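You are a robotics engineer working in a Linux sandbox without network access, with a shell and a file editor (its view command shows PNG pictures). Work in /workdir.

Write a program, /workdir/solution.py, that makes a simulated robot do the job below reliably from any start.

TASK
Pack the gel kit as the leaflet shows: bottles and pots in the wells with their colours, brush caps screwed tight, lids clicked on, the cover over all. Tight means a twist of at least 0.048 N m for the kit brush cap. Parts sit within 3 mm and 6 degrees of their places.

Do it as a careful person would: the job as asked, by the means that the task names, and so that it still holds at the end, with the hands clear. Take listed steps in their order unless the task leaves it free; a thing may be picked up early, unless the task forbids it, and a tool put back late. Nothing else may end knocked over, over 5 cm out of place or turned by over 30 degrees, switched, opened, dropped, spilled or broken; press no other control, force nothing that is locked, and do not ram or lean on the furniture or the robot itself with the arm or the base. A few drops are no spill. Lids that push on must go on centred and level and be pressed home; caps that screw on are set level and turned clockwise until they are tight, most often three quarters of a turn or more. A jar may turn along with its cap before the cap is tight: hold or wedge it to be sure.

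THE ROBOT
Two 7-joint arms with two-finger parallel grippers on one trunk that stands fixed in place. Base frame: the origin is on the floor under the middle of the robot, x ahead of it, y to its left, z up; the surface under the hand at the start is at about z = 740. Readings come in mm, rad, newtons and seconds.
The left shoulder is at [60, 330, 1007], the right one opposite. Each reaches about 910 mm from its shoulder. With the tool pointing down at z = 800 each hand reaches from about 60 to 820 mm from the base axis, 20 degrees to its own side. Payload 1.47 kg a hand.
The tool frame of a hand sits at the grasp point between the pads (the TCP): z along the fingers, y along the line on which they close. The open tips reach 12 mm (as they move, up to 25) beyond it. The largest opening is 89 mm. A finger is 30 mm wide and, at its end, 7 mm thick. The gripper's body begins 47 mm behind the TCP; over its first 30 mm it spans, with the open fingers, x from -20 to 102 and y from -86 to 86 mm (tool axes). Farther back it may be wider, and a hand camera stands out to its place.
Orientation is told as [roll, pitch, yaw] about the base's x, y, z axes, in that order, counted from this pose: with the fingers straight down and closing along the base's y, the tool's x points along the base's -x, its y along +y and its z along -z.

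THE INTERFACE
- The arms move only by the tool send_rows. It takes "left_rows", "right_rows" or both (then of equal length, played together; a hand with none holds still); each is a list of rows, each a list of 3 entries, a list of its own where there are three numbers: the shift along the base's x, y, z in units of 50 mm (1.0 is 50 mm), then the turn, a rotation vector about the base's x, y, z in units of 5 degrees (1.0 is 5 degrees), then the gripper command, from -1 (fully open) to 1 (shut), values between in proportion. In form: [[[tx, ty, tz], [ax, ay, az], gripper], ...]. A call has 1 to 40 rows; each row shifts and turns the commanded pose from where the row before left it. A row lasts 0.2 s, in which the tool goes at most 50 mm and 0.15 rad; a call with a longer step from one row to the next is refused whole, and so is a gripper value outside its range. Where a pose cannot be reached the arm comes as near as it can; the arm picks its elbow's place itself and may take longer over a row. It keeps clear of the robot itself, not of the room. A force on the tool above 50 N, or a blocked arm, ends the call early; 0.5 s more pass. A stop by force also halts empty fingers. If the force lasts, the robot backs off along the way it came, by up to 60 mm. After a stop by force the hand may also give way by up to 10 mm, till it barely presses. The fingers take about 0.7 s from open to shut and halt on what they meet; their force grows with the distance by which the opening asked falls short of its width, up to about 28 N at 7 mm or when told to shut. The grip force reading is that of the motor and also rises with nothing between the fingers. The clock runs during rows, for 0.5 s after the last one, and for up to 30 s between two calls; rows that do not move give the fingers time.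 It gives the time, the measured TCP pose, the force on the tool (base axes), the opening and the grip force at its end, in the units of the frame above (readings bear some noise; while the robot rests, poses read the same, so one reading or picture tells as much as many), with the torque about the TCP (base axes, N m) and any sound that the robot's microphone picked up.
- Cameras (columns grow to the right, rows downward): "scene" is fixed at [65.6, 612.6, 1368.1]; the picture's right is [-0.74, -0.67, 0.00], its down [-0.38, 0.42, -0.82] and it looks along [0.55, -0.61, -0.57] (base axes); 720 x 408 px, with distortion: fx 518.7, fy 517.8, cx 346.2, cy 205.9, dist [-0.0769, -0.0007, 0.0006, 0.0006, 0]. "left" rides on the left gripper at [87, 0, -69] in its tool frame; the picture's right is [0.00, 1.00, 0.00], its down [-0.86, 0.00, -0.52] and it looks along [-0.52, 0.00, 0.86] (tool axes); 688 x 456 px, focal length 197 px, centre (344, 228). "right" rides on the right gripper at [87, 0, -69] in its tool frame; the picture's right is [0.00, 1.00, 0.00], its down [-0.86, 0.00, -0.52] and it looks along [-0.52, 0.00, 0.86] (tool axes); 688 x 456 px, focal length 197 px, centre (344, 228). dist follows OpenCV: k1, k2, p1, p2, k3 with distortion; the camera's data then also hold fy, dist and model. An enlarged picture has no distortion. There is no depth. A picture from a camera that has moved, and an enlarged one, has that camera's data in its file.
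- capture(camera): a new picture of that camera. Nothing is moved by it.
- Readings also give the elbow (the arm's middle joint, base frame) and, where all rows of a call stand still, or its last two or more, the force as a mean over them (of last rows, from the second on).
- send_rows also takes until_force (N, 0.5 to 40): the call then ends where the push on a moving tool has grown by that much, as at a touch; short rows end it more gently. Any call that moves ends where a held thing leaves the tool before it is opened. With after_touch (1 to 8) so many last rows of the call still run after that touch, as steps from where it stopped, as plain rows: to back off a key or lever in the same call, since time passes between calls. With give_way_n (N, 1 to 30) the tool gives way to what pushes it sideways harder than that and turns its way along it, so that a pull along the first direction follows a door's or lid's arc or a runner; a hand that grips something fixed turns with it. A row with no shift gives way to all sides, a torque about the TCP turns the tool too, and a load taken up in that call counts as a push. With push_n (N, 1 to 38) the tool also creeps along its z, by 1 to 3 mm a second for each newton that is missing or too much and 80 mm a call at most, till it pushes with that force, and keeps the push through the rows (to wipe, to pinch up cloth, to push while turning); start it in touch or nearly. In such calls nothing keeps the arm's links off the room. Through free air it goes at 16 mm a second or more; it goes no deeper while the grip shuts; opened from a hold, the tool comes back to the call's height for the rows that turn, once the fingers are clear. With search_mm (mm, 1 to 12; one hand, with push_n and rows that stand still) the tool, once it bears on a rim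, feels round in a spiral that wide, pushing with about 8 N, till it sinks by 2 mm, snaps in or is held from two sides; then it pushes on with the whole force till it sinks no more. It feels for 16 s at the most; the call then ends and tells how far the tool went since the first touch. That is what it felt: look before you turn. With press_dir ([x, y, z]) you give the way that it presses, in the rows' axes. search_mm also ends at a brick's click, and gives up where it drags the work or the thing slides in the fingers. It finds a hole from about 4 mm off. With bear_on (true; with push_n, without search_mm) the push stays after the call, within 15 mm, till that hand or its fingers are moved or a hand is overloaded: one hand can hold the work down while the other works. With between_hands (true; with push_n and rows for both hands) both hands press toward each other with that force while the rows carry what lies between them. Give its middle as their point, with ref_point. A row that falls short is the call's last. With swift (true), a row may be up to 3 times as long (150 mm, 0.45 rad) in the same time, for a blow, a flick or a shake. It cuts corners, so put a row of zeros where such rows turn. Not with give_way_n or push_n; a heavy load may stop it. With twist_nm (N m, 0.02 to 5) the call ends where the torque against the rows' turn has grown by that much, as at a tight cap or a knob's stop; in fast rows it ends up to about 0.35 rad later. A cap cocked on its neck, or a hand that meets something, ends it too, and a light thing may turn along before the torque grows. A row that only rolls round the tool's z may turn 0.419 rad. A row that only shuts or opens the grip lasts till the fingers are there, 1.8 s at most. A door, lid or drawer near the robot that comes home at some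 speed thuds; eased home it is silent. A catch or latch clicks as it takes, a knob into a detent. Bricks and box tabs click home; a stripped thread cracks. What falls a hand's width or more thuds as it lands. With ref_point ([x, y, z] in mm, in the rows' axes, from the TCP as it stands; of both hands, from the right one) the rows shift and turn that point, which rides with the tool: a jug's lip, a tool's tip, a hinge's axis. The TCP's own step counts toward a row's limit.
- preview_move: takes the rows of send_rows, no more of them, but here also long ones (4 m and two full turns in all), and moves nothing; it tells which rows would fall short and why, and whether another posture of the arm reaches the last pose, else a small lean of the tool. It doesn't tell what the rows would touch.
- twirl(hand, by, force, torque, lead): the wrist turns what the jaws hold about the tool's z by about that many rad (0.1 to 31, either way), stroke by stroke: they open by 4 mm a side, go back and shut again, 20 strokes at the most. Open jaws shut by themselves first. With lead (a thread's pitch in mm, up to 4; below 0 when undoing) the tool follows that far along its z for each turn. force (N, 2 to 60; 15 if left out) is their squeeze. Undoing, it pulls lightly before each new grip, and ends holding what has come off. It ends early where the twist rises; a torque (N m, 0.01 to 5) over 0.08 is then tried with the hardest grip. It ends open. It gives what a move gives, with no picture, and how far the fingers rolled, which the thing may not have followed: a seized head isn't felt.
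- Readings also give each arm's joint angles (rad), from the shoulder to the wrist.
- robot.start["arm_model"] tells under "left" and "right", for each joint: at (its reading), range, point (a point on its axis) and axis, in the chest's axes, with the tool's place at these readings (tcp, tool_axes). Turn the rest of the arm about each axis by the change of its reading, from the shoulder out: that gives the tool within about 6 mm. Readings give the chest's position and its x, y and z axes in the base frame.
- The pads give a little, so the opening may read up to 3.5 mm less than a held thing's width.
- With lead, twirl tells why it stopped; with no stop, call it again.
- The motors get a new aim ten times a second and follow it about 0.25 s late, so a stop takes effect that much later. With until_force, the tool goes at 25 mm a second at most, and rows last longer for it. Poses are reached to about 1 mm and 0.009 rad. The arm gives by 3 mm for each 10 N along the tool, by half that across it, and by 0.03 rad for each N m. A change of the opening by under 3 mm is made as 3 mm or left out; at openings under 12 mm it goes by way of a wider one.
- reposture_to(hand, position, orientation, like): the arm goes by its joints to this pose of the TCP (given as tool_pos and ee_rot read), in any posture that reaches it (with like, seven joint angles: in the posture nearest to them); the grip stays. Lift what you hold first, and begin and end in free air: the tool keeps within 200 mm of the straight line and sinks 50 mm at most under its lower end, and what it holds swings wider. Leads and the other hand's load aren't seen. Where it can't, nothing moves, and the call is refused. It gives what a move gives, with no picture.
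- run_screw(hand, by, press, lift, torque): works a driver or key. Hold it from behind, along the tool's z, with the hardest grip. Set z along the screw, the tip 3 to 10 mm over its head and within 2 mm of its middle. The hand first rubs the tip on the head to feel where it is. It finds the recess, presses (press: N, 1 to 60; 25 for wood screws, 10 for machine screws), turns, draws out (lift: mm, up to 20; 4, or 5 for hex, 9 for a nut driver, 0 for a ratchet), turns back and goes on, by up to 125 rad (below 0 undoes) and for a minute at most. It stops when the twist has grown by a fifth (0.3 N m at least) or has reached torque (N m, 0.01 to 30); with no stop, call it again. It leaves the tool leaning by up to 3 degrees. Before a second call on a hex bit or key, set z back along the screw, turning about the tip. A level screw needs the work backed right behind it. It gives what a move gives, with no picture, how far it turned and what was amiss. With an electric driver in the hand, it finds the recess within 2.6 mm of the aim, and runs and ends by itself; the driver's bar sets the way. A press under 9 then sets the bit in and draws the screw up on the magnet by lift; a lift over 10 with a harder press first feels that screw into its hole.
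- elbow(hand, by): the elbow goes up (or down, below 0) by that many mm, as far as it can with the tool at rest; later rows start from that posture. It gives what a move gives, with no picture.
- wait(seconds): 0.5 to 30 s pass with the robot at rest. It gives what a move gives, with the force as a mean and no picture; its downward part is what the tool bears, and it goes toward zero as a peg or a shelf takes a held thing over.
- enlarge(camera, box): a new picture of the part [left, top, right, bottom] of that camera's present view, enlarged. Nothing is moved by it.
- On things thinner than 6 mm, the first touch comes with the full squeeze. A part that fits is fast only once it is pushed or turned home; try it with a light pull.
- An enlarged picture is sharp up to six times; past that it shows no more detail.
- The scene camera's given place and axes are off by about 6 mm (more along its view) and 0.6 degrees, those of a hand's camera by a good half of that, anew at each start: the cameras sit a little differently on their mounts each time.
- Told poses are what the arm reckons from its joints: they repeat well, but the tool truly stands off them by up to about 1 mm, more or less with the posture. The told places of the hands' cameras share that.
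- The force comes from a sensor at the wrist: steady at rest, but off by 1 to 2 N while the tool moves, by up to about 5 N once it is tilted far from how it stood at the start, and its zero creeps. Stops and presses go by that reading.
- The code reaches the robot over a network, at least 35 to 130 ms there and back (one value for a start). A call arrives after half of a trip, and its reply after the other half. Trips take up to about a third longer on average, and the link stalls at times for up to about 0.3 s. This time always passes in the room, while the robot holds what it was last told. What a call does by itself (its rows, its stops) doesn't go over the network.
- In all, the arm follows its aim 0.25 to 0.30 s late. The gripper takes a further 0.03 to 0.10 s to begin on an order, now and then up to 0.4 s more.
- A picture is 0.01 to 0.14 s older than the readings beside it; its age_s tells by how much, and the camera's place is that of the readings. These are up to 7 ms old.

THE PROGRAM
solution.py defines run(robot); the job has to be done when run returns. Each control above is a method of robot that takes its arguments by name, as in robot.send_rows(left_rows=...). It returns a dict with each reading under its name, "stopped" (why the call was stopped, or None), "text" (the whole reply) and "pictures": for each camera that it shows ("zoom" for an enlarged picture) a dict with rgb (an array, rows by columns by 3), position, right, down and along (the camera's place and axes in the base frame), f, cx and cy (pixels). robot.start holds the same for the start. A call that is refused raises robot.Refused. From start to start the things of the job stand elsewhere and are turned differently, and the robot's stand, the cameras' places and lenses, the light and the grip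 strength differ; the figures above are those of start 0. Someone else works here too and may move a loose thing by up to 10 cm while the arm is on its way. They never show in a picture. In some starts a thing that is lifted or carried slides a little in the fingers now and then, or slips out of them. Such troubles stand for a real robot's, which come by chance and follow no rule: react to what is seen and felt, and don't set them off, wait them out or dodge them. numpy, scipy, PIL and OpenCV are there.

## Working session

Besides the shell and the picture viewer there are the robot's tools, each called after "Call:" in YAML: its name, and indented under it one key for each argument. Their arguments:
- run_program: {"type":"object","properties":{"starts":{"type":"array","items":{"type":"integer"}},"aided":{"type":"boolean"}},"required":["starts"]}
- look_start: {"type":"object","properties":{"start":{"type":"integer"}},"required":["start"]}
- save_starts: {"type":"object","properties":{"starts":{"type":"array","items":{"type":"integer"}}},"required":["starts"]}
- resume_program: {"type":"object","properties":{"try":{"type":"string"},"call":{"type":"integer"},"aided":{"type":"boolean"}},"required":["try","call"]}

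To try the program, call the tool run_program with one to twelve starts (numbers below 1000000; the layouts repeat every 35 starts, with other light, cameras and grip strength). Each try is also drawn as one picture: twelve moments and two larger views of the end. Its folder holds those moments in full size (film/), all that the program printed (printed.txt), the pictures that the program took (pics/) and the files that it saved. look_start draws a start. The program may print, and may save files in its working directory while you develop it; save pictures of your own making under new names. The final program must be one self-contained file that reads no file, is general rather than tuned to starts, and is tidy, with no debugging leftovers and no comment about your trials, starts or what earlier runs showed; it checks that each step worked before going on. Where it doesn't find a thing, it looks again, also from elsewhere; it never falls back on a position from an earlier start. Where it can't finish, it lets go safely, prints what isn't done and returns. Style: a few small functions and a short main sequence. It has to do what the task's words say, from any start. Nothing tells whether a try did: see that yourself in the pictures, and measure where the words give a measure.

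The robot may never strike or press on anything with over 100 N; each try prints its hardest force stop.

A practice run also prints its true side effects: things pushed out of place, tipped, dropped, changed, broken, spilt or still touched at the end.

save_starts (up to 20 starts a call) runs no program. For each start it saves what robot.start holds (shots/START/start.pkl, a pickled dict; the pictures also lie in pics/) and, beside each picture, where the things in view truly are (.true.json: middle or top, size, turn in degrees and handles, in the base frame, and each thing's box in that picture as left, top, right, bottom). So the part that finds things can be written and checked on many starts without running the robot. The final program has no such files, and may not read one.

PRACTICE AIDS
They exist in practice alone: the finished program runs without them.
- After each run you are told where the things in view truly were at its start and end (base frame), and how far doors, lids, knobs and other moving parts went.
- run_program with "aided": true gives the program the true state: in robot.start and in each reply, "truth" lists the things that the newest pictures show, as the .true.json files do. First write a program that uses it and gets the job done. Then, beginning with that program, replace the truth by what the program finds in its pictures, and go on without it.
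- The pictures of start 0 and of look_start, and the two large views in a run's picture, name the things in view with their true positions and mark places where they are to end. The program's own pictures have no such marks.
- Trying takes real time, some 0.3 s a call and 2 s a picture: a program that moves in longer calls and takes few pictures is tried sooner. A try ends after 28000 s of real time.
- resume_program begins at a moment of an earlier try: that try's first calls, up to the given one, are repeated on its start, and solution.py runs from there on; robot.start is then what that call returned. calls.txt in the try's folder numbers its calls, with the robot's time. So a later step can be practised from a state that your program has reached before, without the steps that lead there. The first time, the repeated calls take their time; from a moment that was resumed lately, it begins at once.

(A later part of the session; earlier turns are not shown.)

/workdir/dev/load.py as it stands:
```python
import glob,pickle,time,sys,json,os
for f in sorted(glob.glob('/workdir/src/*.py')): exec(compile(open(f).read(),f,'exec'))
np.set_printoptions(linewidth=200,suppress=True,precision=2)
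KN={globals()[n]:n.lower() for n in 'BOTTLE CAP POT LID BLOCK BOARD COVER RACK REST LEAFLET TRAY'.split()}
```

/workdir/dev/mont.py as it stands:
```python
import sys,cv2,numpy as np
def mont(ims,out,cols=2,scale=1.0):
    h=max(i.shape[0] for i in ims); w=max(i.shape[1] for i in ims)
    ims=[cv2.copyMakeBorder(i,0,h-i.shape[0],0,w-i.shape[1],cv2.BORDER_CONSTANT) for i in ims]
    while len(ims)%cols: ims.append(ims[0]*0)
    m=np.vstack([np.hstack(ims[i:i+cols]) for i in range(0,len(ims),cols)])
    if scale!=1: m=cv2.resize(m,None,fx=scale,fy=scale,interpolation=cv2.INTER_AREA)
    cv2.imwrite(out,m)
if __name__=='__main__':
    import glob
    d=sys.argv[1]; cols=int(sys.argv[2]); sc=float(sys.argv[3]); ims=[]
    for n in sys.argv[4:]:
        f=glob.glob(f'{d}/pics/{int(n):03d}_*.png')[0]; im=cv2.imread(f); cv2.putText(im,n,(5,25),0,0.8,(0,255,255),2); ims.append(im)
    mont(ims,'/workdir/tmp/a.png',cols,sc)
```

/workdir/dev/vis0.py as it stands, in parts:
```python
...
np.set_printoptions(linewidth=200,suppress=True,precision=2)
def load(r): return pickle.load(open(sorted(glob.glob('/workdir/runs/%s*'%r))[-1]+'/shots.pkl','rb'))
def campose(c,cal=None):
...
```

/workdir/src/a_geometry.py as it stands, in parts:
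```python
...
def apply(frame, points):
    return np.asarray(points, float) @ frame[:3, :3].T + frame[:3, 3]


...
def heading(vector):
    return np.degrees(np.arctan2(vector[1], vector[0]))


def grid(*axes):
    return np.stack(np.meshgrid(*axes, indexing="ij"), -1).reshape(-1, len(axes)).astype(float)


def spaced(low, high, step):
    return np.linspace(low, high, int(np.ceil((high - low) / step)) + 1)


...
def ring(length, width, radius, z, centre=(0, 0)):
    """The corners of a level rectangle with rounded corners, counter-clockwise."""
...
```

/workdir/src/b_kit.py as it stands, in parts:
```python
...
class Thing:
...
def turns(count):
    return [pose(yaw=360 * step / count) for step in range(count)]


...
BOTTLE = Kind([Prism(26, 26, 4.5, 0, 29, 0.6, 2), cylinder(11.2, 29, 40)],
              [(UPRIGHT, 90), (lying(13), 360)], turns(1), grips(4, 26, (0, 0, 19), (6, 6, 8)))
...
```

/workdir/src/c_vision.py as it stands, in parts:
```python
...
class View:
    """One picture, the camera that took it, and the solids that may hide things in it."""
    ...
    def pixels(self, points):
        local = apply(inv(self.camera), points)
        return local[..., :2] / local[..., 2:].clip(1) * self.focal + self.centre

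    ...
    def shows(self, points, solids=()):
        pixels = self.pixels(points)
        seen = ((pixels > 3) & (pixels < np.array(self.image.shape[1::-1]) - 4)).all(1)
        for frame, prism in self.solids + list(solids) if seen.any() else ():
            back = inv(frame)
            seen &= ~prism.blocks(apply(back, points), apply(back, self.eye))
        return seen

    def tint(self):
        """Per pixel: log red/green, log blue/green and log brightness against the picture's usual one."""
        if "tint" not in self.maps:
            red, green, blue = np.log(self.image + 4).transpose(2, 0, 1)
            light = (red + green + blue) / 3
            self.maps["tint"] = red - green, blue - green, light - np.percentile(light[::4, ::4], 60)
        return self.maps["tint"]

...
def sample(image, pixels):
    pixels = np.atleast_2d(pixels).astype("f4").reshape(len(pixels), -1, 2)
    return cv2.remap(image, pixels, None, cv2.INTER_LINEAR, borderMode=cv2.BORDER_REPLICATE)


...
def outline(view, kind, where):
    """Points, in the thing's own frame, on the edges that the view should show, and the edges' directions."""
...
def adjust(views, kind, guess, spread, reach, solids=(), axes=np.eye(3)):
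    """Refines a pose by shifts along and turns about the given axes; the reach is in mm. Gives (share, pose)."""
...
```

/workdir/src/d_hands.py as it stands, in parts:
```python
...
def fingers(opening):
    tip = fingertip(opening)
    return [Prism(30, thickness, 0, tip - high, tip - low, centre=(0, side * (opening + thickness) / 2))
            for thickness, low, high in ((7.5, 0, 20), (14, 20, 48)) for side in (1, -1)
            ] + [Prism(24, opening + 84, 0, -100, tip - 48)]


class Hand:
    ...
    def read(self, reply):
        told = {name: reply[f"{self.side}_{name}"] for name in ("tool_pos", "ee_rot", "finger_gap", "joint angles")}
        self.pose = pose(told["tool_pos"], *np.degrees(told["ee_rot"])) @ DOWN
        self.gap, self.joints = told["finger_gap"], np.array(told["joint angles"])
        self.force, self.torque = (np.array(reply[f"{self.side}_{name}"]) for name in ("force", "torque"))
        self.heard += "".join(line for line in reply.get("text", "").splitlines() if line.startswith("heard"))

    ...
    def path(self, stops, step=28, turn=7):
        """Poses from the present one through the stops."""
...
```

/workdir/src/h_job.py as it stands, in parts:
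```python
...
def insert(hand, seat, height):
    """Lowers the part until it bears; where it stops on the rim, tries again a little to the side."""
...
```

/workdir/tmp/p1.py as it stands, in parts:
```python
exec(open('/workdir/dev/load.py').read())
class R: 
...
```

```bash
cd /workdir; grep -v "^  #.* t[0-9]" runs/012_start0/log.txt | cut -c1-190 | head -120
```

```text
  #7 view l (441.92 95.07 1065.44) (0.1 34.9 148.5) bend 0.53 slack 321
spot_tray 0.76 (627.0 -2.0 740.0) y0.0 t0.0
find_leaflet (847.0 -4.1 742.0) y164.2 t60.0 0.0s
  #10 view l (626.93 50.09 913.08) (-0.1 9.9 89.3) bend 0.87 slack 91
  #13 view l (561.32 36.28 902.58) (0.0 20.3 149.6) bend 0.46 slack 213
  #16 view l (582.53 -26.68 912.98) (-0.0 10.1 209.9) bend 0.87 slack 91
calibrate left (-1.2 -1.3 5.2) (0.24 0.14 -0.25) white (0.09 -0.15) tray (630.2 -0.8 740.0) y0.3 t0.0
  #20 view r (442.58 -95.54 1064.80) (-0.2 35.2 211.2) bend 0.52 slack 323
spot_tray 0.73 (627.0 4.0 740.0) y0.0 t0.0
find_leaflet (860.4 11.7 742.0) y164.9 t60.0 0.0s
  #23 view r (582.33 28.05 914.30) (0.1 10.0 150.5) bend 0.87 slack 89
  #26 view r (561.06 -34.82 902.86) (0.2 20.2 210.8) bend 0.46 slack 212
  #29 view r (627.56 -46.50 913.32) (-0.0 10.1 270.3) bend 0.87 slack 89
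calibrate right (0.4 -3.2 3.0) (-0.36 0.40 -0.24) white (0.06 -0.12) tray (630.3 0.7 740.0) y0.1 t0.0
survey 
  #34 view l (425.53 139.21 1068.62) (-0.1 15.1 152.4) bend 0.87 slack 256
  #37 view l (591.91 132.67 1068.35) (0.0 14.6 159.5) bend 0.88 slack 134
  #40 view l (732.60 135.59 1062.48) (-0.2 20.0 163.7) bend 0.89 slack 45
  #43 view l (757.68 366.96 1068.22) (0.0 15.2 183.1) bend 0.96 slack 22
  #46 view l (587.65 366.34 1069.36) (0.1 14.9 184.3) bend 0.86 slack 166
  #49 view l (418.15 365.29 1068.85) (-0.3 15.3 185.1) bend 0.90 slack 292
  #53 view r (424.81 -136.44 1068.31) (0.1 15.0 207.4) bend 0.87 slack 256
  #56 view r (591.56 -131.49 1068.50) (-0.1 15.0 200.5) bend 0.87 slack 135
  #59 view r (733.26 -134.43 1062.67) (0.1 19.9 196.4) bend 0.89 slack 43
  #62 view r (757.83 -366.42 1067.93) (-0.1 14.8 176.9) bend 0.97 slack 21
  #65 view r (587.29 -364.73 1068.82) (0.1 15.3 176.3) bend 0.86 slack 169
  #68 view r (417.93 -362.84 1069.50) (0.1 15.1 174.7) bend 0.90 slack 291
find_leaflet (835.6 -5.3 742.0) y-172.9 t60.0 0.2s
identify 
    black lid (476.4 -318.3 740.0) y-0.2 t0.0 | no truth near
    black lid (812.5 -296.5 740.0) y0.4 t0.0 | no truth near
    wood rest (715.1 -270.1 740.0) y90.1 t0.0 | no truth near
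    black lid (745.4 -85.2 740.0) y-0.1 t0.0 | truth pot lid err (0.4 -0.2 0.5) yaw 34.0 tilt 0
    peach block (629.2 -338.8 767.3) y83.5 t0.0 | truth buffing block err (0.2 0.2 -0.7) yaw 86.0 tilt 0
    white cap (507.9 -218.9 748.6) y30.1 t90.0 | truth kit brush cap err (-0.2 0.4 -0.3) yaw 120.0 tilt 90
    purple bottle (424.2 212.8 740.0) y49.7 t0.0 | truth purple kit bottle err (0.2 -1.2 0.0) yaw 140.0 tilt 0
    blue pot (590.3 -264.3 740.0) y-0.1 t0.0 | truth blue glitter pot err (-0.7 0.7 -0.0) yaw -81.0 tilt 0
    white cap (453.7 -398.6 748.6) y98.0 t90.0 | truth kit brush cap err (0.0 -0.1 0.7) yaw -172.0 tilt 90
    white cap (554.7 -425.9 748.6) y45.9 t90.0 | truth kit brush cap err (-0.2 0.4 -0.3) yaw -44.0 tilt 90
    wood rack (494.0 20.5 740.0) y77.2 t0.0 | no truth near
    red bottle (585.0 328.7 740.0) y90.1 t0.0 | truth red kit bottle err (-0.0 -0.3 -0.0) yaw 0.0 tilt 0
    rose board (505.9 71.9 757.0) y-12.3 t90.0 | truth mini emery board err (-0.1 -1.1 0.0) yaw -103.0 tilt 0
    gold pot (680.2 -461.6 740.0) y-1.7 t0.0 | truth gold glitter pot err (0.2 0.4 -0.0) yaw -138.0 tilt 0
    pink bottle (539.9 180.6 740.0) y-3.8 t0.0 | truth pink kit bottle err (0.9 -1.4 -0.0) yaw -94.0 tilt 0
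    teal bottle (426.0 272.5 740.0) y81.1 t0.0 | truth teal kit bottle err (-0.0 -1.5 0.0) yaw -95.0 tilt 0
    gold cover (705.2 275.1 740.0) y98.6 t0.0 | truth clear kit cover err (0.2 -0.9 -0.0) yaw 101.0 tilt 0
    rose board (483.0 -30.2 757.0) y-12.1 t90.0 | truth mini emery board err (0.0 -1.2 0.0) yaw -103.0 tilt 0
    silver pot (433.2 -205.2 740.0) y0.1 t0.0 | truth silver glitter pot err (-0.8 -0.2 0.0) yaw 15.0 tilt 0
    white cap (584.0 -173.9 748.6) y-70.7 t90.0 | truth kit brush cap err (1.6 0.9 -0.3) yaw -155.0 tilt 90 15.1s
deliver ==== red bottle t97 call 68
  #72 view l (572.68 350.83 906.40) (0.0 -0.2 120.0) bend 0.82 slack 187
adjust bottle 0.80 moved (-0.67 -0.61 -0.00) (0.0 -0.0 -6.3)
settle bottle 0.48 moved (0.83 -0.61 -0.00) (0.0 -0.0 0.7)
confirm red bottle (585.8 328.1 740.0) y90.8 t0.0 | truth red kit bottle err (0.8 -0.9 -0.0) yaw 0.0 tilt 0
label_signs (0.96 nan nan nan)
find_label red bottle (585.8 328.1 740.0) y90.8 t0.0 | truth red kit bottle err (0.8 -0.9 -0.0) yaw 0.0 tilt 0
plan_for red bottle 3.3 left grasp (585.8 328.1 783.3) (0 -0 181) open 38 hold (0.0 -0.0 43.3) -> red bottle 0.1s
pick 
  #76 view l (586.02 328.85 838.10) (-0.1 -0.0 180.3) bend 0.72 slack 192
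adjust bottle 0.74 moved (-0.45 -0.23 0.00) (0.0 0.0 0.2)
settle bottle 0.42 moved (-0.45 -0.23 0.00) (0.0 0.0 0.2)
confirm red bottle (585.3 327.9 740.0) y91.0 t0.0 | truth red kit bottle err (0.3 -1.1 -0.0) yaw 0.0 tilt 0
put 
  #83 view l (671.07 71.53 827.45) (-0.0 -0.0 90.3) bend 0.88 slack 58
adjust bottle 0.71 moved (-0.26 -0.25 0.18) (-0.3 0.0 0.0)
check_hold (0.25 0.26 43.07) at (670.8 71.3 784.4) y0.3 t0.3 | truth red kit bottle err (-0.2 0.4 0.4) yaw -90.0 tilt 0
adjust tray 1.00 moved (0.41 -1.62 0.33) (-0.0 -0.0 0.3)
check_tray (630.7 -0.9 740.3) y0.3 t0.0
  #85 view l (670.23 71.13 815.04) (0.0 -0.0 90.3) bend 0.86 slack 59
adjust bottle 0.82 moved (0.03 -0.09 0.12) (-0.1 -0.0 0.0)
check_hold (0.33 0.23 42.95) at (670.0 70.8 772.1) y0.3 t0.4 | truth red kit bottle err (-0.0 -0.1 0.1) yaw -90.0 tilt 0
adjust tray 0.98 moved (-0.35 -0.34 0.35) (-0.0 -0.0 -0.0)
check_tray (630.4 -1.3 740.4) y0.3 t0.0
insert 
  #90 view l (670.06 70.95 850.56) (-0.1 -0.7 90.3) bend 0.90 slack 54
adjust bottle 0.86 moved (0.42 0.64 0.00) (-0.0 0.0 0.3)
settle bottle 0.42 moved (0.42 0.64 0.00) (-0.0 0.0 0.3)
confirm red bottle (670.4 71.6 752.0) y0.7 t0.0 | truth red kit bottle err (0.4 0.6 0.0) yaw -90.0 tilt 0
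deliver ==== pink bottle t144 call 90
  #94 view l (534.65 206.51 905.49) (0.2 0.2 102.8) bend 0.81 slack 209
adjust bottle 0.99 moved (0.73 -0.20 0.00) (0.0 -0.0 0.2)
settle bottle 0.53 moved (-0.77 1.30 0.00) (0.0 -0.0 0.2)
confirm pink bottle (539.2 181.9 740.0) y-3.5 t0.0 | truth pink kit bottle err (0.2 -0.1 -0.0) yaw -94.0 tilt 0
label_signs (nan 0.21 nan nan)
  #97 view l (519.81 164.82 905.69) (-0.1 -0.2 222.5) bend 0.81 slack 210
adjust bottle 0.76 moved (-0.03 -0.00 0.00) (0.0 0.0 -0.2)
settle bottle 0.49 moved (-0.03 -0.00 0.00) (0.0 0.0 -0.2)
confirm pink bottle (539.1 181.9 740.0) y-3.7 t0.0 | truth pink kit bottle err (0.1 -0.1 0.0) yaw -94.0 tilt 0
label_signs (nan nan nan nan)
  #100 view l (433.33 248.04 843.05) (0.3 45.1 148.0) bend 0.34 slack 481
adjust bottle 0.66 moved (0.04 -0.46 0.00) (-0.0 0.0 -0.0)
settle bottle 0.54 moved (0.04 -0.46 0.00) (-0.0 0.0 -0.0)
confirm pink bottle (539.2 181.4 740.0) y-3.7 t0.0 | truth pink kit bottle err (0.2 -0.6 0.0) yaw -94.0 tilt 0
label_signs (0.90 nan nan 0.17)
find_label pink bottle (539.2 181.4 740.0) y-3.7 t0.0 | truth pink kit bottle err (0.2 -0.6 0.0) yaw -94.0 tilt 0
plan_for pink bottle 2.9 left grasp (539.2 181.4 783.3) (0 -0 176) open 38 hold (-0.0 0.0 43.3) -> pink bottle 0.1s
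pick 
  #104 view l (538.28 181.51 837.99) (-0.1 0.1 176.3) bend 0.70 slack 217
adjust bottle 0.86 moved (-0.42 -0.10 0.00) (0.0 -0.0 1.1)
settle bottle 0.46 moved (-0.42 -0.10 0.00) (0.0 -0.0 1.1)
confirm pink bottle (538.7 181.3 740.0) y-2.7 t0.0 | truth pink kit bottle err (-0.3 -0.7 0.0) yaw -94.0 tilt 0
put 
  #109 preview left left hand would fall short: row 10 (row 10: joint 1 at its end (1 is at the shoulder); short by 7.0 mm and 0.0 rad; another posture of the arm reaches the last pose)
  #113 view l (670.04 22.89 827.56) (0.0 0.0 180.2) bend 0.91 slack 38
adjust bottle 0.69 moved (0.10 -0.39 -0.13) (-0.0 -0.0 -0.0)
adjust bottle 0.72 moved (-1.09 -0.66 -0.73) (0.0 -3.0 0.0)
adjust bottle 0.57 moved (2.49 -0.68 0.28) (0.0 -4.0 0.0)
adjust bottle 0.70 moved (-1.75 -0.07 -1.41) (-0.0 1.4 -0.0)
adjust bottle 0.62 moved (-2.91 -0.21 -1.73) (-0.0 0.2 -0.0)
adjust bottle 0.79 moved (-1.18 -0.35 0.19) (0.0 1.1 -0.0)
adjust bottle 0.63 moved (1.06 -0.38 0.02) (0.0 -1.8 0.0)
adjust bottle 0.73 moved (3.82 -0.43 -0.18) (0.0 -6.8 -0.0)
adjust bottle 0.61 moved (1.76 -0.38 -0.74) (0.0 0.5 0.0)
adjust bottle 0.81 moved (2.86 -0.48 0.98) (0.0 -4.4 -0.0)
adjust bottle 0.63 moved (0.60 -0.34 -0.35) (0.0 -3.7 0.0)
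adjust bottle 0.56 moved (0.89 -0.43 0.82) (0.0 1.7 -0.0)
adjust bottle 0.64 moved (-2.47 -0.39 -0.77) (0.0 -0.0 -0.0)
adjust bottle 0.60 moved (-4.09 -0.37 -1.05) (0.0 2.6 -0.0)
adjust bottle 0.78 moved (-4.52 -0.60 -2.18) (-0.1 3.8 -0.0)
adjust bottle 0.44 moved (-1.70 0.43 -0.54) (0.0 1.5 0.0)
```

```bash
cd /workdir; grep -n -B7 -A1 "^!! travel" runs/012_start10/log.txt | cut -c1-330; grep "label" runs/012_start10/log.txt runs/012_start0/log.txt | cut -d: -f2 | cut -c1-150
```

```text
87-adjust bottle 0.75 moved (-0.08 0.06 0.00) (0.0 0.0 1.5)
88-settle bottle 0.58 moved (-0.08 0.06 0.00) (0.0 0.0 1.5)
89-confirm red bottle (302.6 268.3 740.0) y25.5 t0.0 | truth red kit bottle err (0.6 0.3 -0.0) yaw -65.0 tilt 0
90-label_signs (nan nan 0.45 nan)
91-  #75 preview left left hand would fall short: row 7, 8, 9, 10, 11, 12, 13, 14 (row 7: joint 2, 4 at its end (1 is at the shoulder); short by 4.0 mm and 0.035 rad; no clear posture reaches the last pose from here)
92-  #76 t117 l 11 (299.9 450.3 1020.1) (-0.1 20.0 -179.9) F (0.1 0.1 -0.1) T (-0.010 -0.020 0.010) gap 88.8 q (-19 68 -10)
93-  #77 preview left left hand would fall short: row 6, 7, 8, 9, 10, 11, 12 (row 6: joint 2, 4 at its end (1 is at the shoulder); short by 22.0 mm and 0.052 rad; no clear posture reaches the last pose from here)
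94:!! travel: the arm can't get there
95-!! look: the arm can't get there
--
205-adjust bottle 0.74 moved (0.21 -0.24 -0.00) (0.0 -0.0 0.2)
206-settle bottle 0.54 moved (0.21 -0.24 -0.00) (0.0 -0.0 0.2)
207-confirm purple bottle (269.0 384.3 740.0) y73.4 t0.0 | truth purple kit bottle err (1.0 0.3 -0.0) yaw -16.0 tilt 0
208-label_signs (nan nan 0.30 nan)
209-  #146 preview left left hand would fall short: row 7, 8, 9, 10, 11, 12, 13, 14 (row 7: joint 2, 4 at its end (1 is at the shoulder); short by 11.0 mm and 0.122 rad; no clear posture reaches the last pose from here)
210-  #147 t223 l 14 (300.4 448.9 1019.8) (0.1 20.1 -179.7) F (-0.2 0.3 -0.1) T (-0.050 -0.060 0.000) gap 88.8 q (-26 71 -3)
211-  #148 preview left left hand would fall short: row 6, 7, 8, 9, 10, 11, 12 (row 6: joint 2, 4 at its end (1 is at the shoulder); short by 26.0 mm and 0.052 rad; no clear posture reaches the last pose from here)
212:!! travel: the arm can't get there
213-!! look: the arm can't get there
label_signs (nan 0.47 nan nan)
label_signs (nan nan 0.45 nan)
!! find_label
label_signs (nan 0.87 nan nan)
find_label pink bottle (609.9 545.0 740.0) y127.1 t0.0 | truth pink kit bottle err (0.9 0.0 0.0) yaw 37.0 tilt 0
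label_signs (nan 0.29 nan nan)
label_signs (nan nan 0.30 nan)
!! find_label
label_signs (nan 0.77 nan nan)
find_label teal bottle (340.6 428.4 740.0) y117.5 t0.0 | truth teal kit bottle err (0.6 0.4 -0.0) yaw 114.0 tilt 0
label_signs (nan 0.47 nan nan)
label_signs (nan nan 0.45 nan)
label_signs (nan 0.27 nan nan)
label_signs (nan nan nan 0.60)
find_label red bottle (302.6 267.9 740.0) y-65.5 t0.0 | truth red kit bottle err (0.6 -0.1 0.0) yaw -65.0 tilt 0
label_signs (nan 0.28 nan nan)
label_signs (nan nan 0.28 nan)
label_signs (0.94 0.31 nan nan)
find_label purple bottle (268.9 384.3 740.0) y72.1 t0.0 | truth purple kit bottle err (0.9 0.3 -0.0) yaw -16.0 tilt 0
label_signs (0.96 nan nan nan)
find_label red bottle (585.8 328.1 740.0) y90.8 t0.0 | truth red kit bottle err (0.8 -0.9 -0.0) yaw 0.0 tilt 0
label_signs (nan 0.21 nan nan)
label_signs (nan nan nan nan)
label_signs (0.90 nan nan 0.17)
find_label pink bottle (539.2 181.4 740.0) y-3.7 t0.0 | truth pink kit bottle err (0.2 -0.6 0.0) yaw -94.0 tilt 0
label_signs (nan nan nan nan)
label_signs (nan nan 0.94 nan)
find_label purple bottle (424.2 213.3 740.0) y-129.9 t0.0 | truth purple kit bottle err (0.2 -0.7 0.0) yaw 140.0 tilt 0
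label_signs (0.74 nan nan nan)
find_label teal bottle (426.3 273.4 740.0) y85.4 t0.0 | truth teal kit bottle err (0.3 -0.6 0.0) yaw -95.0 tilt 0
```

```bash
cd /workdir; cat > dev/tr.py <<'E'
exec(open('/workdir/dev/load.py').read())
sys.path.insert(0,'/workdir/dev')
from mont import mont
NK={v:k for k,v in KN.items()}
class Run:
    def __init__(s,name):
        s.d=sorted(glob.glob('/workdir/runs/'+name))[-1]; t=pickle.load(open(s.d+'/trace.pkl','rb')); s.meta,s.events=t['views'],t['events']
        s.files=dict(zip(sorted(s.meta),sorted(glob.glob(s.d+'/pics/*_zoom.png'))[-len(s.meta):]))
    def view(s,i):
        m=s.meta[i]; p=json.load(open(s.files[i][:-3]+'json')); p['rgb']=cv2.imread(s.files[i])[:,:,::-1]
        v=View(p,m['mount'],m['white'],[(m['tool'],x) for x in fingers(round(m['gap']))]); v.rgb=p['rgb']; v.id=i; return v
    def things(s,i): return [Thing(NK[k],c,T,seat) for k,c,T,seat in s.meta[i]['things']]
def draw(im,v,kind,T,col=(0,255,0),solids=()):
    P,_=outline(v,kind,T); W=apply(T,P); seen=v.shows(W,solids)
    for p,s in zip(v.pixels(W),seen): cv2.circle(im,tuple(np.rint(p*16).astype(int).clip(-99999,99999)),20 if s else 10,col if s else (0,0,255),-1,cv2.LINE_AA,4)
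def canvas(v,gain=1.5):
    im=np.clip(v.rgb[:,:,::-1]*gain,0,255).astype('u1').copy(); cv2.putText(im,str(v.id),(5,25),0,0.8,(0,255,255),2); return im
if __name__=='__main__':
    r=Run(sys.argv[1]); ims=[]
    for i in map(int,sys.argv[4:]):
        v=r.view(i); im=canvas(v); last={}
        for e in r.events:
            if i in e['views']:
                if e['tag']=='identify':
                    for k,c,T,_ in e['things']: draw(im,v,NK[k],T)
                elif e['views'][-1]==i and (e['kind'] not in last or e['tag']=='settle' or e['score']>last[e['kind']]['score']+.1): last[e['kind']]=e
        for e in last.values(): draw(im,v,NK[e['kind']],e['pose'])
        ims.append(im)
    mont(ims,'/workdir/tmp/a.png',int(sys.argv[2]),float(sys.argv[3]))
E
python dev/tr.py 012_start0 2 1 72 76 83 113 40 59; grep -n "view" runs/012_start0/log.txt | tail -18 | cut -c1-70
```

```text
136:  #100 view l (433.33 248.04 843.05) (0.3 45.1 148.0) bend 0.34 sl
146:  #104 view l (538.28 181.51 837.99) (-0.1 0.1 176.3) bend 0.70 sl
155:  #109 preview left left hand would fall short: row 10 (row 10: jo
158:  #113 view l (670.04 22.89 827.56) (0.0 0.0 180.2) bend 0.91 slac
181:  #115 view l (676.05 23.79 818.31) (0.1 -4.4 180.2) bend 0.96 sla
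187:  #117 view l (675.39 22.97 818.34) (0.1 -5.1 180.7) bend 0.97 sla
206:  #131 view l (673.88 24.13 854.11) (0.1 -4.5 180.2) bend 0.98 sla
213:  #135 view l (418.20 237.17 904.75) (-0.2 -0.2 102.2) bend 0.78 s
219:  #138 view l (405.89 195.48 906.56) (-0.1 0.2 222.2) bend 0.78 sl
230:  #143 view r (424.41 215.27 837.30) (-0.1 -0.2 139.9) bend 0.87 s
240:  #150 view r (670.49 -24.74 827.85) (0.4 0.4 270.3) bend 0.90 sla
263:  #152 view r (670.66 -23.55 814.14) (0.0 0.1 270.3) bend 0.90 sla
273:  #157 view r (669.92 -23.82 850.53) (0.0 0.0 269.8) bend 0.93 sla
280:  #161 view l (416.31 296.72 905.75) (0.1 -0.0 111.0) bend 0.79 sl
291:  #166 view r (427.88 273.21 838.56) (-0.0 0.0 265.5) bend 0.96 sl
301:  #173 view r (670.85 -71.26 827.46) (-0.2 -0.0 180.2) bend 0.88 s
324:  #175 view r (675.35 -70.91 817.22) (0.1 -3.6 179.8) bend 0.93 sl
367:  #213 view r (673.83 -71.44 851.00) (0.1 -3.5 180.3) bend 0.95 sl
```

View /workdir/tmp/a.png

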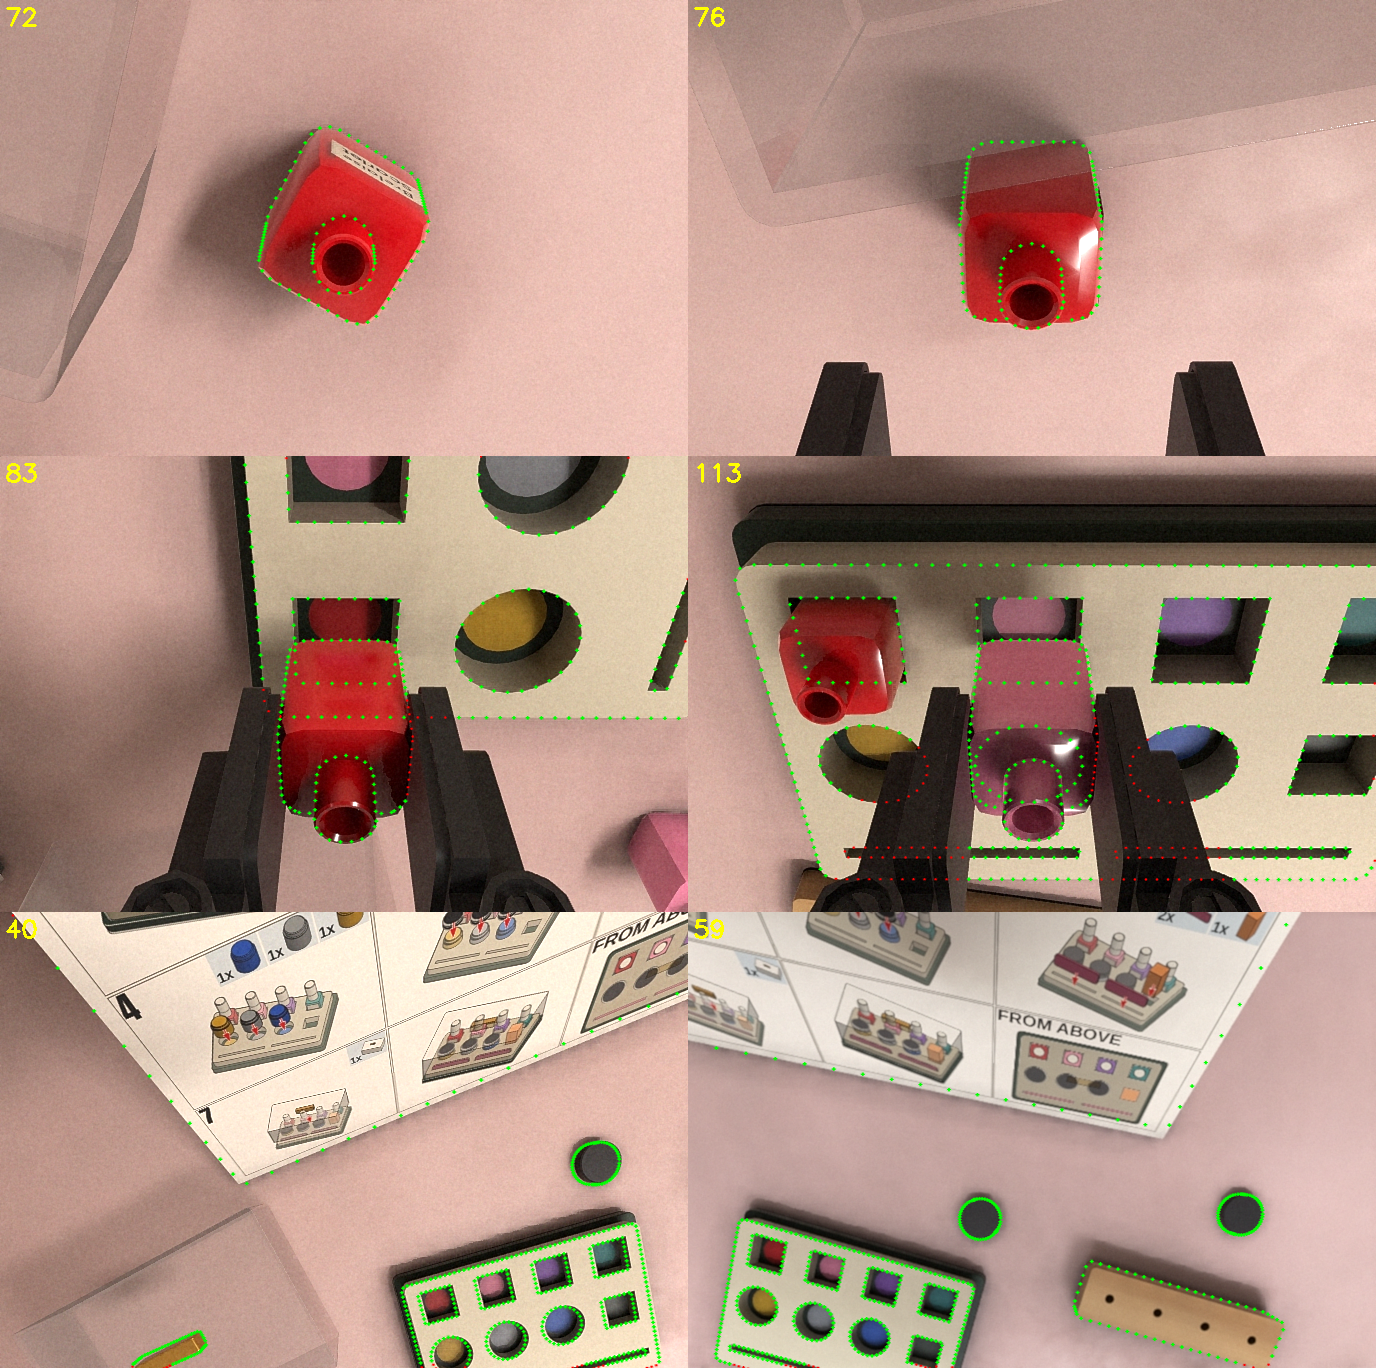

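```bash
cd /workdir; cat > tmp/lab.py <<'E'
exec(open('/workdir/dev/tr.py').read().split("if __name__")[0])
rows=[]; tiles=[]
for name in sys.argv[1:]:
  for d in sorted(glob.glob('runs/'+name)):
    r=Run(d[5:])
    for e in r.events:
        if e['tag']=='settle' and e['kind']=='bottle' and e['pose'][2,3]<745:
            i=e['views'][-1]; v=r.view(i); T=e['pose']; t=min(r.meta[i]['truth'],key=lambda t:norm(T[:2,3]-t['centre'][:2]))
            if norm(T[:2,3]-t['centre'][:2])>4: continue
            for side,turn in enumerate(turns(4)):
                face=T@turn; tow=apply(inv(face),v.eye)-[-13,0,19]; c=-tow[0]/norm(tow)
                if c<.08: continue
                true=abs((heading(face[:,0])-t['yaw']-90+180)%360-180)<20
                def patch(lo,hi):
                    P=apply(face,grid([-13],spaced(-7,7,.5),spaced(lo,hi,.5))); return np.array([sample(m,v.pixels(P)).ravel() for m in v.tint()])-np.r_[v.white,0][:,None]
                a,b=patch(16,22),patch(5,10)
                ca,cb=norm(np.median(a[:2],1)),norm(np.median(b[:2],1))
                rows.append((true,t['name'][:4],c,ca,cb,ca/cb,np.percentile(a[2],80)-np.median(b[2]),np.percentile(a[2],90)-np.percentile(a[2],10),d[-7:],i))
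for x in sorted(rows): print(int(x[0]),x[1],'cos %.2f ca %.2f cb %.2f ratio %.2f bright %.2f range %.2f'%x[2:8],*x[8:])
E
python tmp/lab.py '012*'; python dev/tr.py 012_start0 3 0.66 7 20 161 173 175 213
```

```text
0 pink cos 0.12 ca 0.45 cb 0.40 ratio 1.13 bright 0.26 range 0.24 _start0 97
0 pink cos 0.14 ca 0.46 cb 0.39 ratio 1.19 bright 0.36 range 0.27 _start0 97
0 pink cos 0.19 ca 0.52 cb 0.48 ratio 1.07 bright 0.17 range 0.07 _start0 100
0 pink cos 0.20 ca 0.49 cb 0.41 ratio 1.21 bright 0.05 range 0.03 _start0 94
0 pink cos 0.44 ca 0.58 cb 0.58 ratio 1.00 bright 0.16 range 0.05 _start0 104
0 pink cos 0.46 ca 0.63 cb 0.60 ratio 1.04 bright 0.20 range 0.07 start10 122
0 purp cos 0.11 ca 0.57 cb 0.43 ratio 1.34 bright -0.04 range 0.03 _start0 135
0 purp cos 0.16 ca 0.55 cb 0.41 ratio 1.35 bright -0.03 range 0.03 _start0 135
0 purp cos 0.19 ca 0.63 cb 0.53 ratio 1.19 bright 0.03 range 0.02 start10 142
0 purp cos 0.19 ca 0.65 cb 0.52 ratio 1.23 bright 0.02 range 0.02 start10 287
0 purp cos 0.20 ca 0.62 cb 0.33 ratio 1.85 bright 0.14 range 0.06 start10 294
0 purp cos 0.23 ca 0.63 cb 0.51 ratio 1.23 bright 0.05 range 0.07 start10 145
0 purp cos 0.23 ca 0.64 cb 0.51 ratio 1.24 bright 0.04 range 0.06 start10 290
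0 purp cos 0.46 ca 0.81 cb 0.76 ratio 1.07 bright 0.12 range 0.09 start10 299
0 purp cos 0.46 ca 0.84 cb 0.73 ratio 1.16 bright 0.09 range 0.04 _start0 143
0 red  cos 0.21 ca 0.82 cb 0.57 ratio 1.44 bright 0.01 range 0.22 start10 245
0 red  cos 0.21 ca 0.83 cb 0.57 ratio 1.45 bright -0.00 range 0.20 start10 74
0 red  cos 0.22 ca 0.60 cb 0.59 ratio 1.03 bright 0.12 range 0.07 start10 253
0 red  cos 0.22 ca 0.80 cb 0.54 ratio 1.47 bright -0.11 range 0.07 start10 242
0 red  cos 0.23 ca 0.80 cb 0.55 ratio 1.47 bright -0.11 range 0.07 start10 71
0 red  cos 0.42 ca 1.10 cb 0.83 ratio 1.32 bright -0.06 range 0.09 start10 249
0 red  cos 0.45 ca 0.67 cb 0.51 ratio 1.31 bright 0.09 range 0.32 _start0 76
0 red  cos 0.47 ca 1.18 cb 0.94 ratio 1.25 bright -0.04 range 0.05 start10 257
0 teal cos 0.19 ca 0.31 cb 0.14 ratio 2.18 bright -0.09 range 0.06 _start0 161
0 teal cos 0.21 ca 0.29 cb 0.13 ratio 2.21 bright -0.07 range 0.08 start10 189
0 teal cos 0.45 ca 0.51 cb 0.45 ratio 1.15 bright 0.17 range 0.12 _start0 166
1 pink cos 0.22 ca 0.09 cb 0.40 ratio 0.22 bright 0.02 range 0.27 start10 118
1 pink cos 0.39 ca 0.06 cb 0.53 ratio 0.12 bright 0.18 range 0.58 _start0 100
1 purp cos 0.09 ca 0.09 cb 0.34 ratio 0.28 bright 0.05 range 0.09 start10 287
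1 purp cos 0.09 ca 0.09 cb 0.35 ratio 0.26 bright 0.08 range 0.10 start10 142
1 purp cos 0.21 ca 0.08 cb 0.45 ratio 0.17 bright 0.25 range 0.38 _start0 138
1 purp cos 0.37 ca 0.05 cb 0.73 ratio 0.07 bright 0.40 range 0.33 start10 294
1 red  cos 0.09 ca 0.88 cb 0.24 ratio 3.58 bright -0.33 range 0.18 start10 249
1 red  cos 0.17 ca 0.06 cb 0.50 ratio 0.11 bright 0.30 range 0.25 _start0 72
1 teal cos 0.46 ca 0.07 cb 0.50 ratio 0.15 bright 0.72 range 0.37 start10 193
```

View /workdir/tmp/a.png

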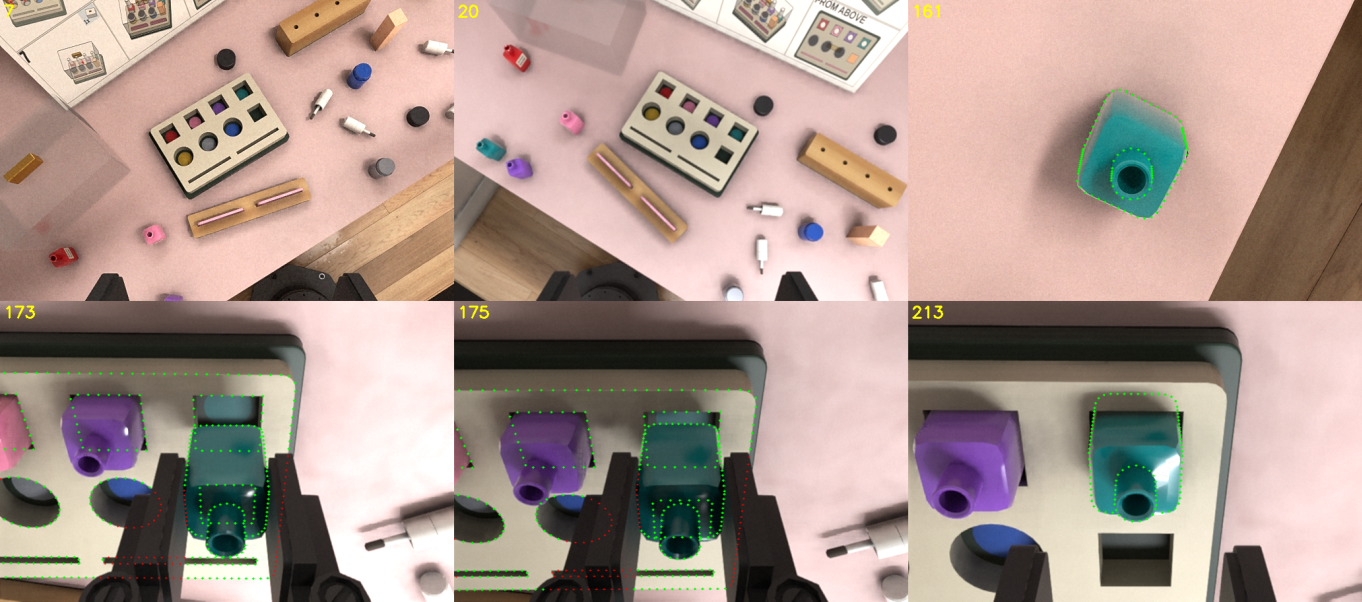

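```bash
cd /workdir; cat > tmp/sh.py <<'E'
exec(open('/workdir/dev/tr.py').read().split("if __name__")[0])
ims=[]
for name,ids in (('012_start0',(83,113,150,173)),('012_start10',None)):
    r=Run(name)
    ids=ids or [i for i,m in r.meta.items() if m['load']][::3][:2]
    for i in ids:
        v=r.view(i); m=r.meta[i]; s,T=adjust([v],BOTTLE,m['tool']@m['hold'],(1.5,1,.5,.3,.7,.3),2.5,axes=m['tool'][:3,:3])
        c=v.pixels(apply(T,(0,0,20))); k=2.4
        v.rgb=cv2.warpAffine(v.rgb,np.array([[k,0,230-k*c[0]],[0,k,300-k*c[1]]]),(460,620),flags=cv2.INTER_CUBIC); v.centre=(v.centre-c)*k+[230,300]; v.focal*=k; v.image=v.rgb
        im=canvas(v,2.2); draw(im,v,BOTTLE,T)
        for p in v.pixels(apply(T,np.vstack([ring(8.3,8.3,4.15,40),ring(26,26,4.5,27)]))): cv2.circle(im,tuple(np.rint(p).astype(int)),1,(255,255,0),-1)
        ims.append(im); print(i,s)
mont(ims,'tmp/a.png',3,1)
E
python tmp/sh.py
```

```text
83 0.7125
113 0.6923076923076923
150 0.65
173 0.6625
129 0.7948717948717948
200 0.6923076923076923
```

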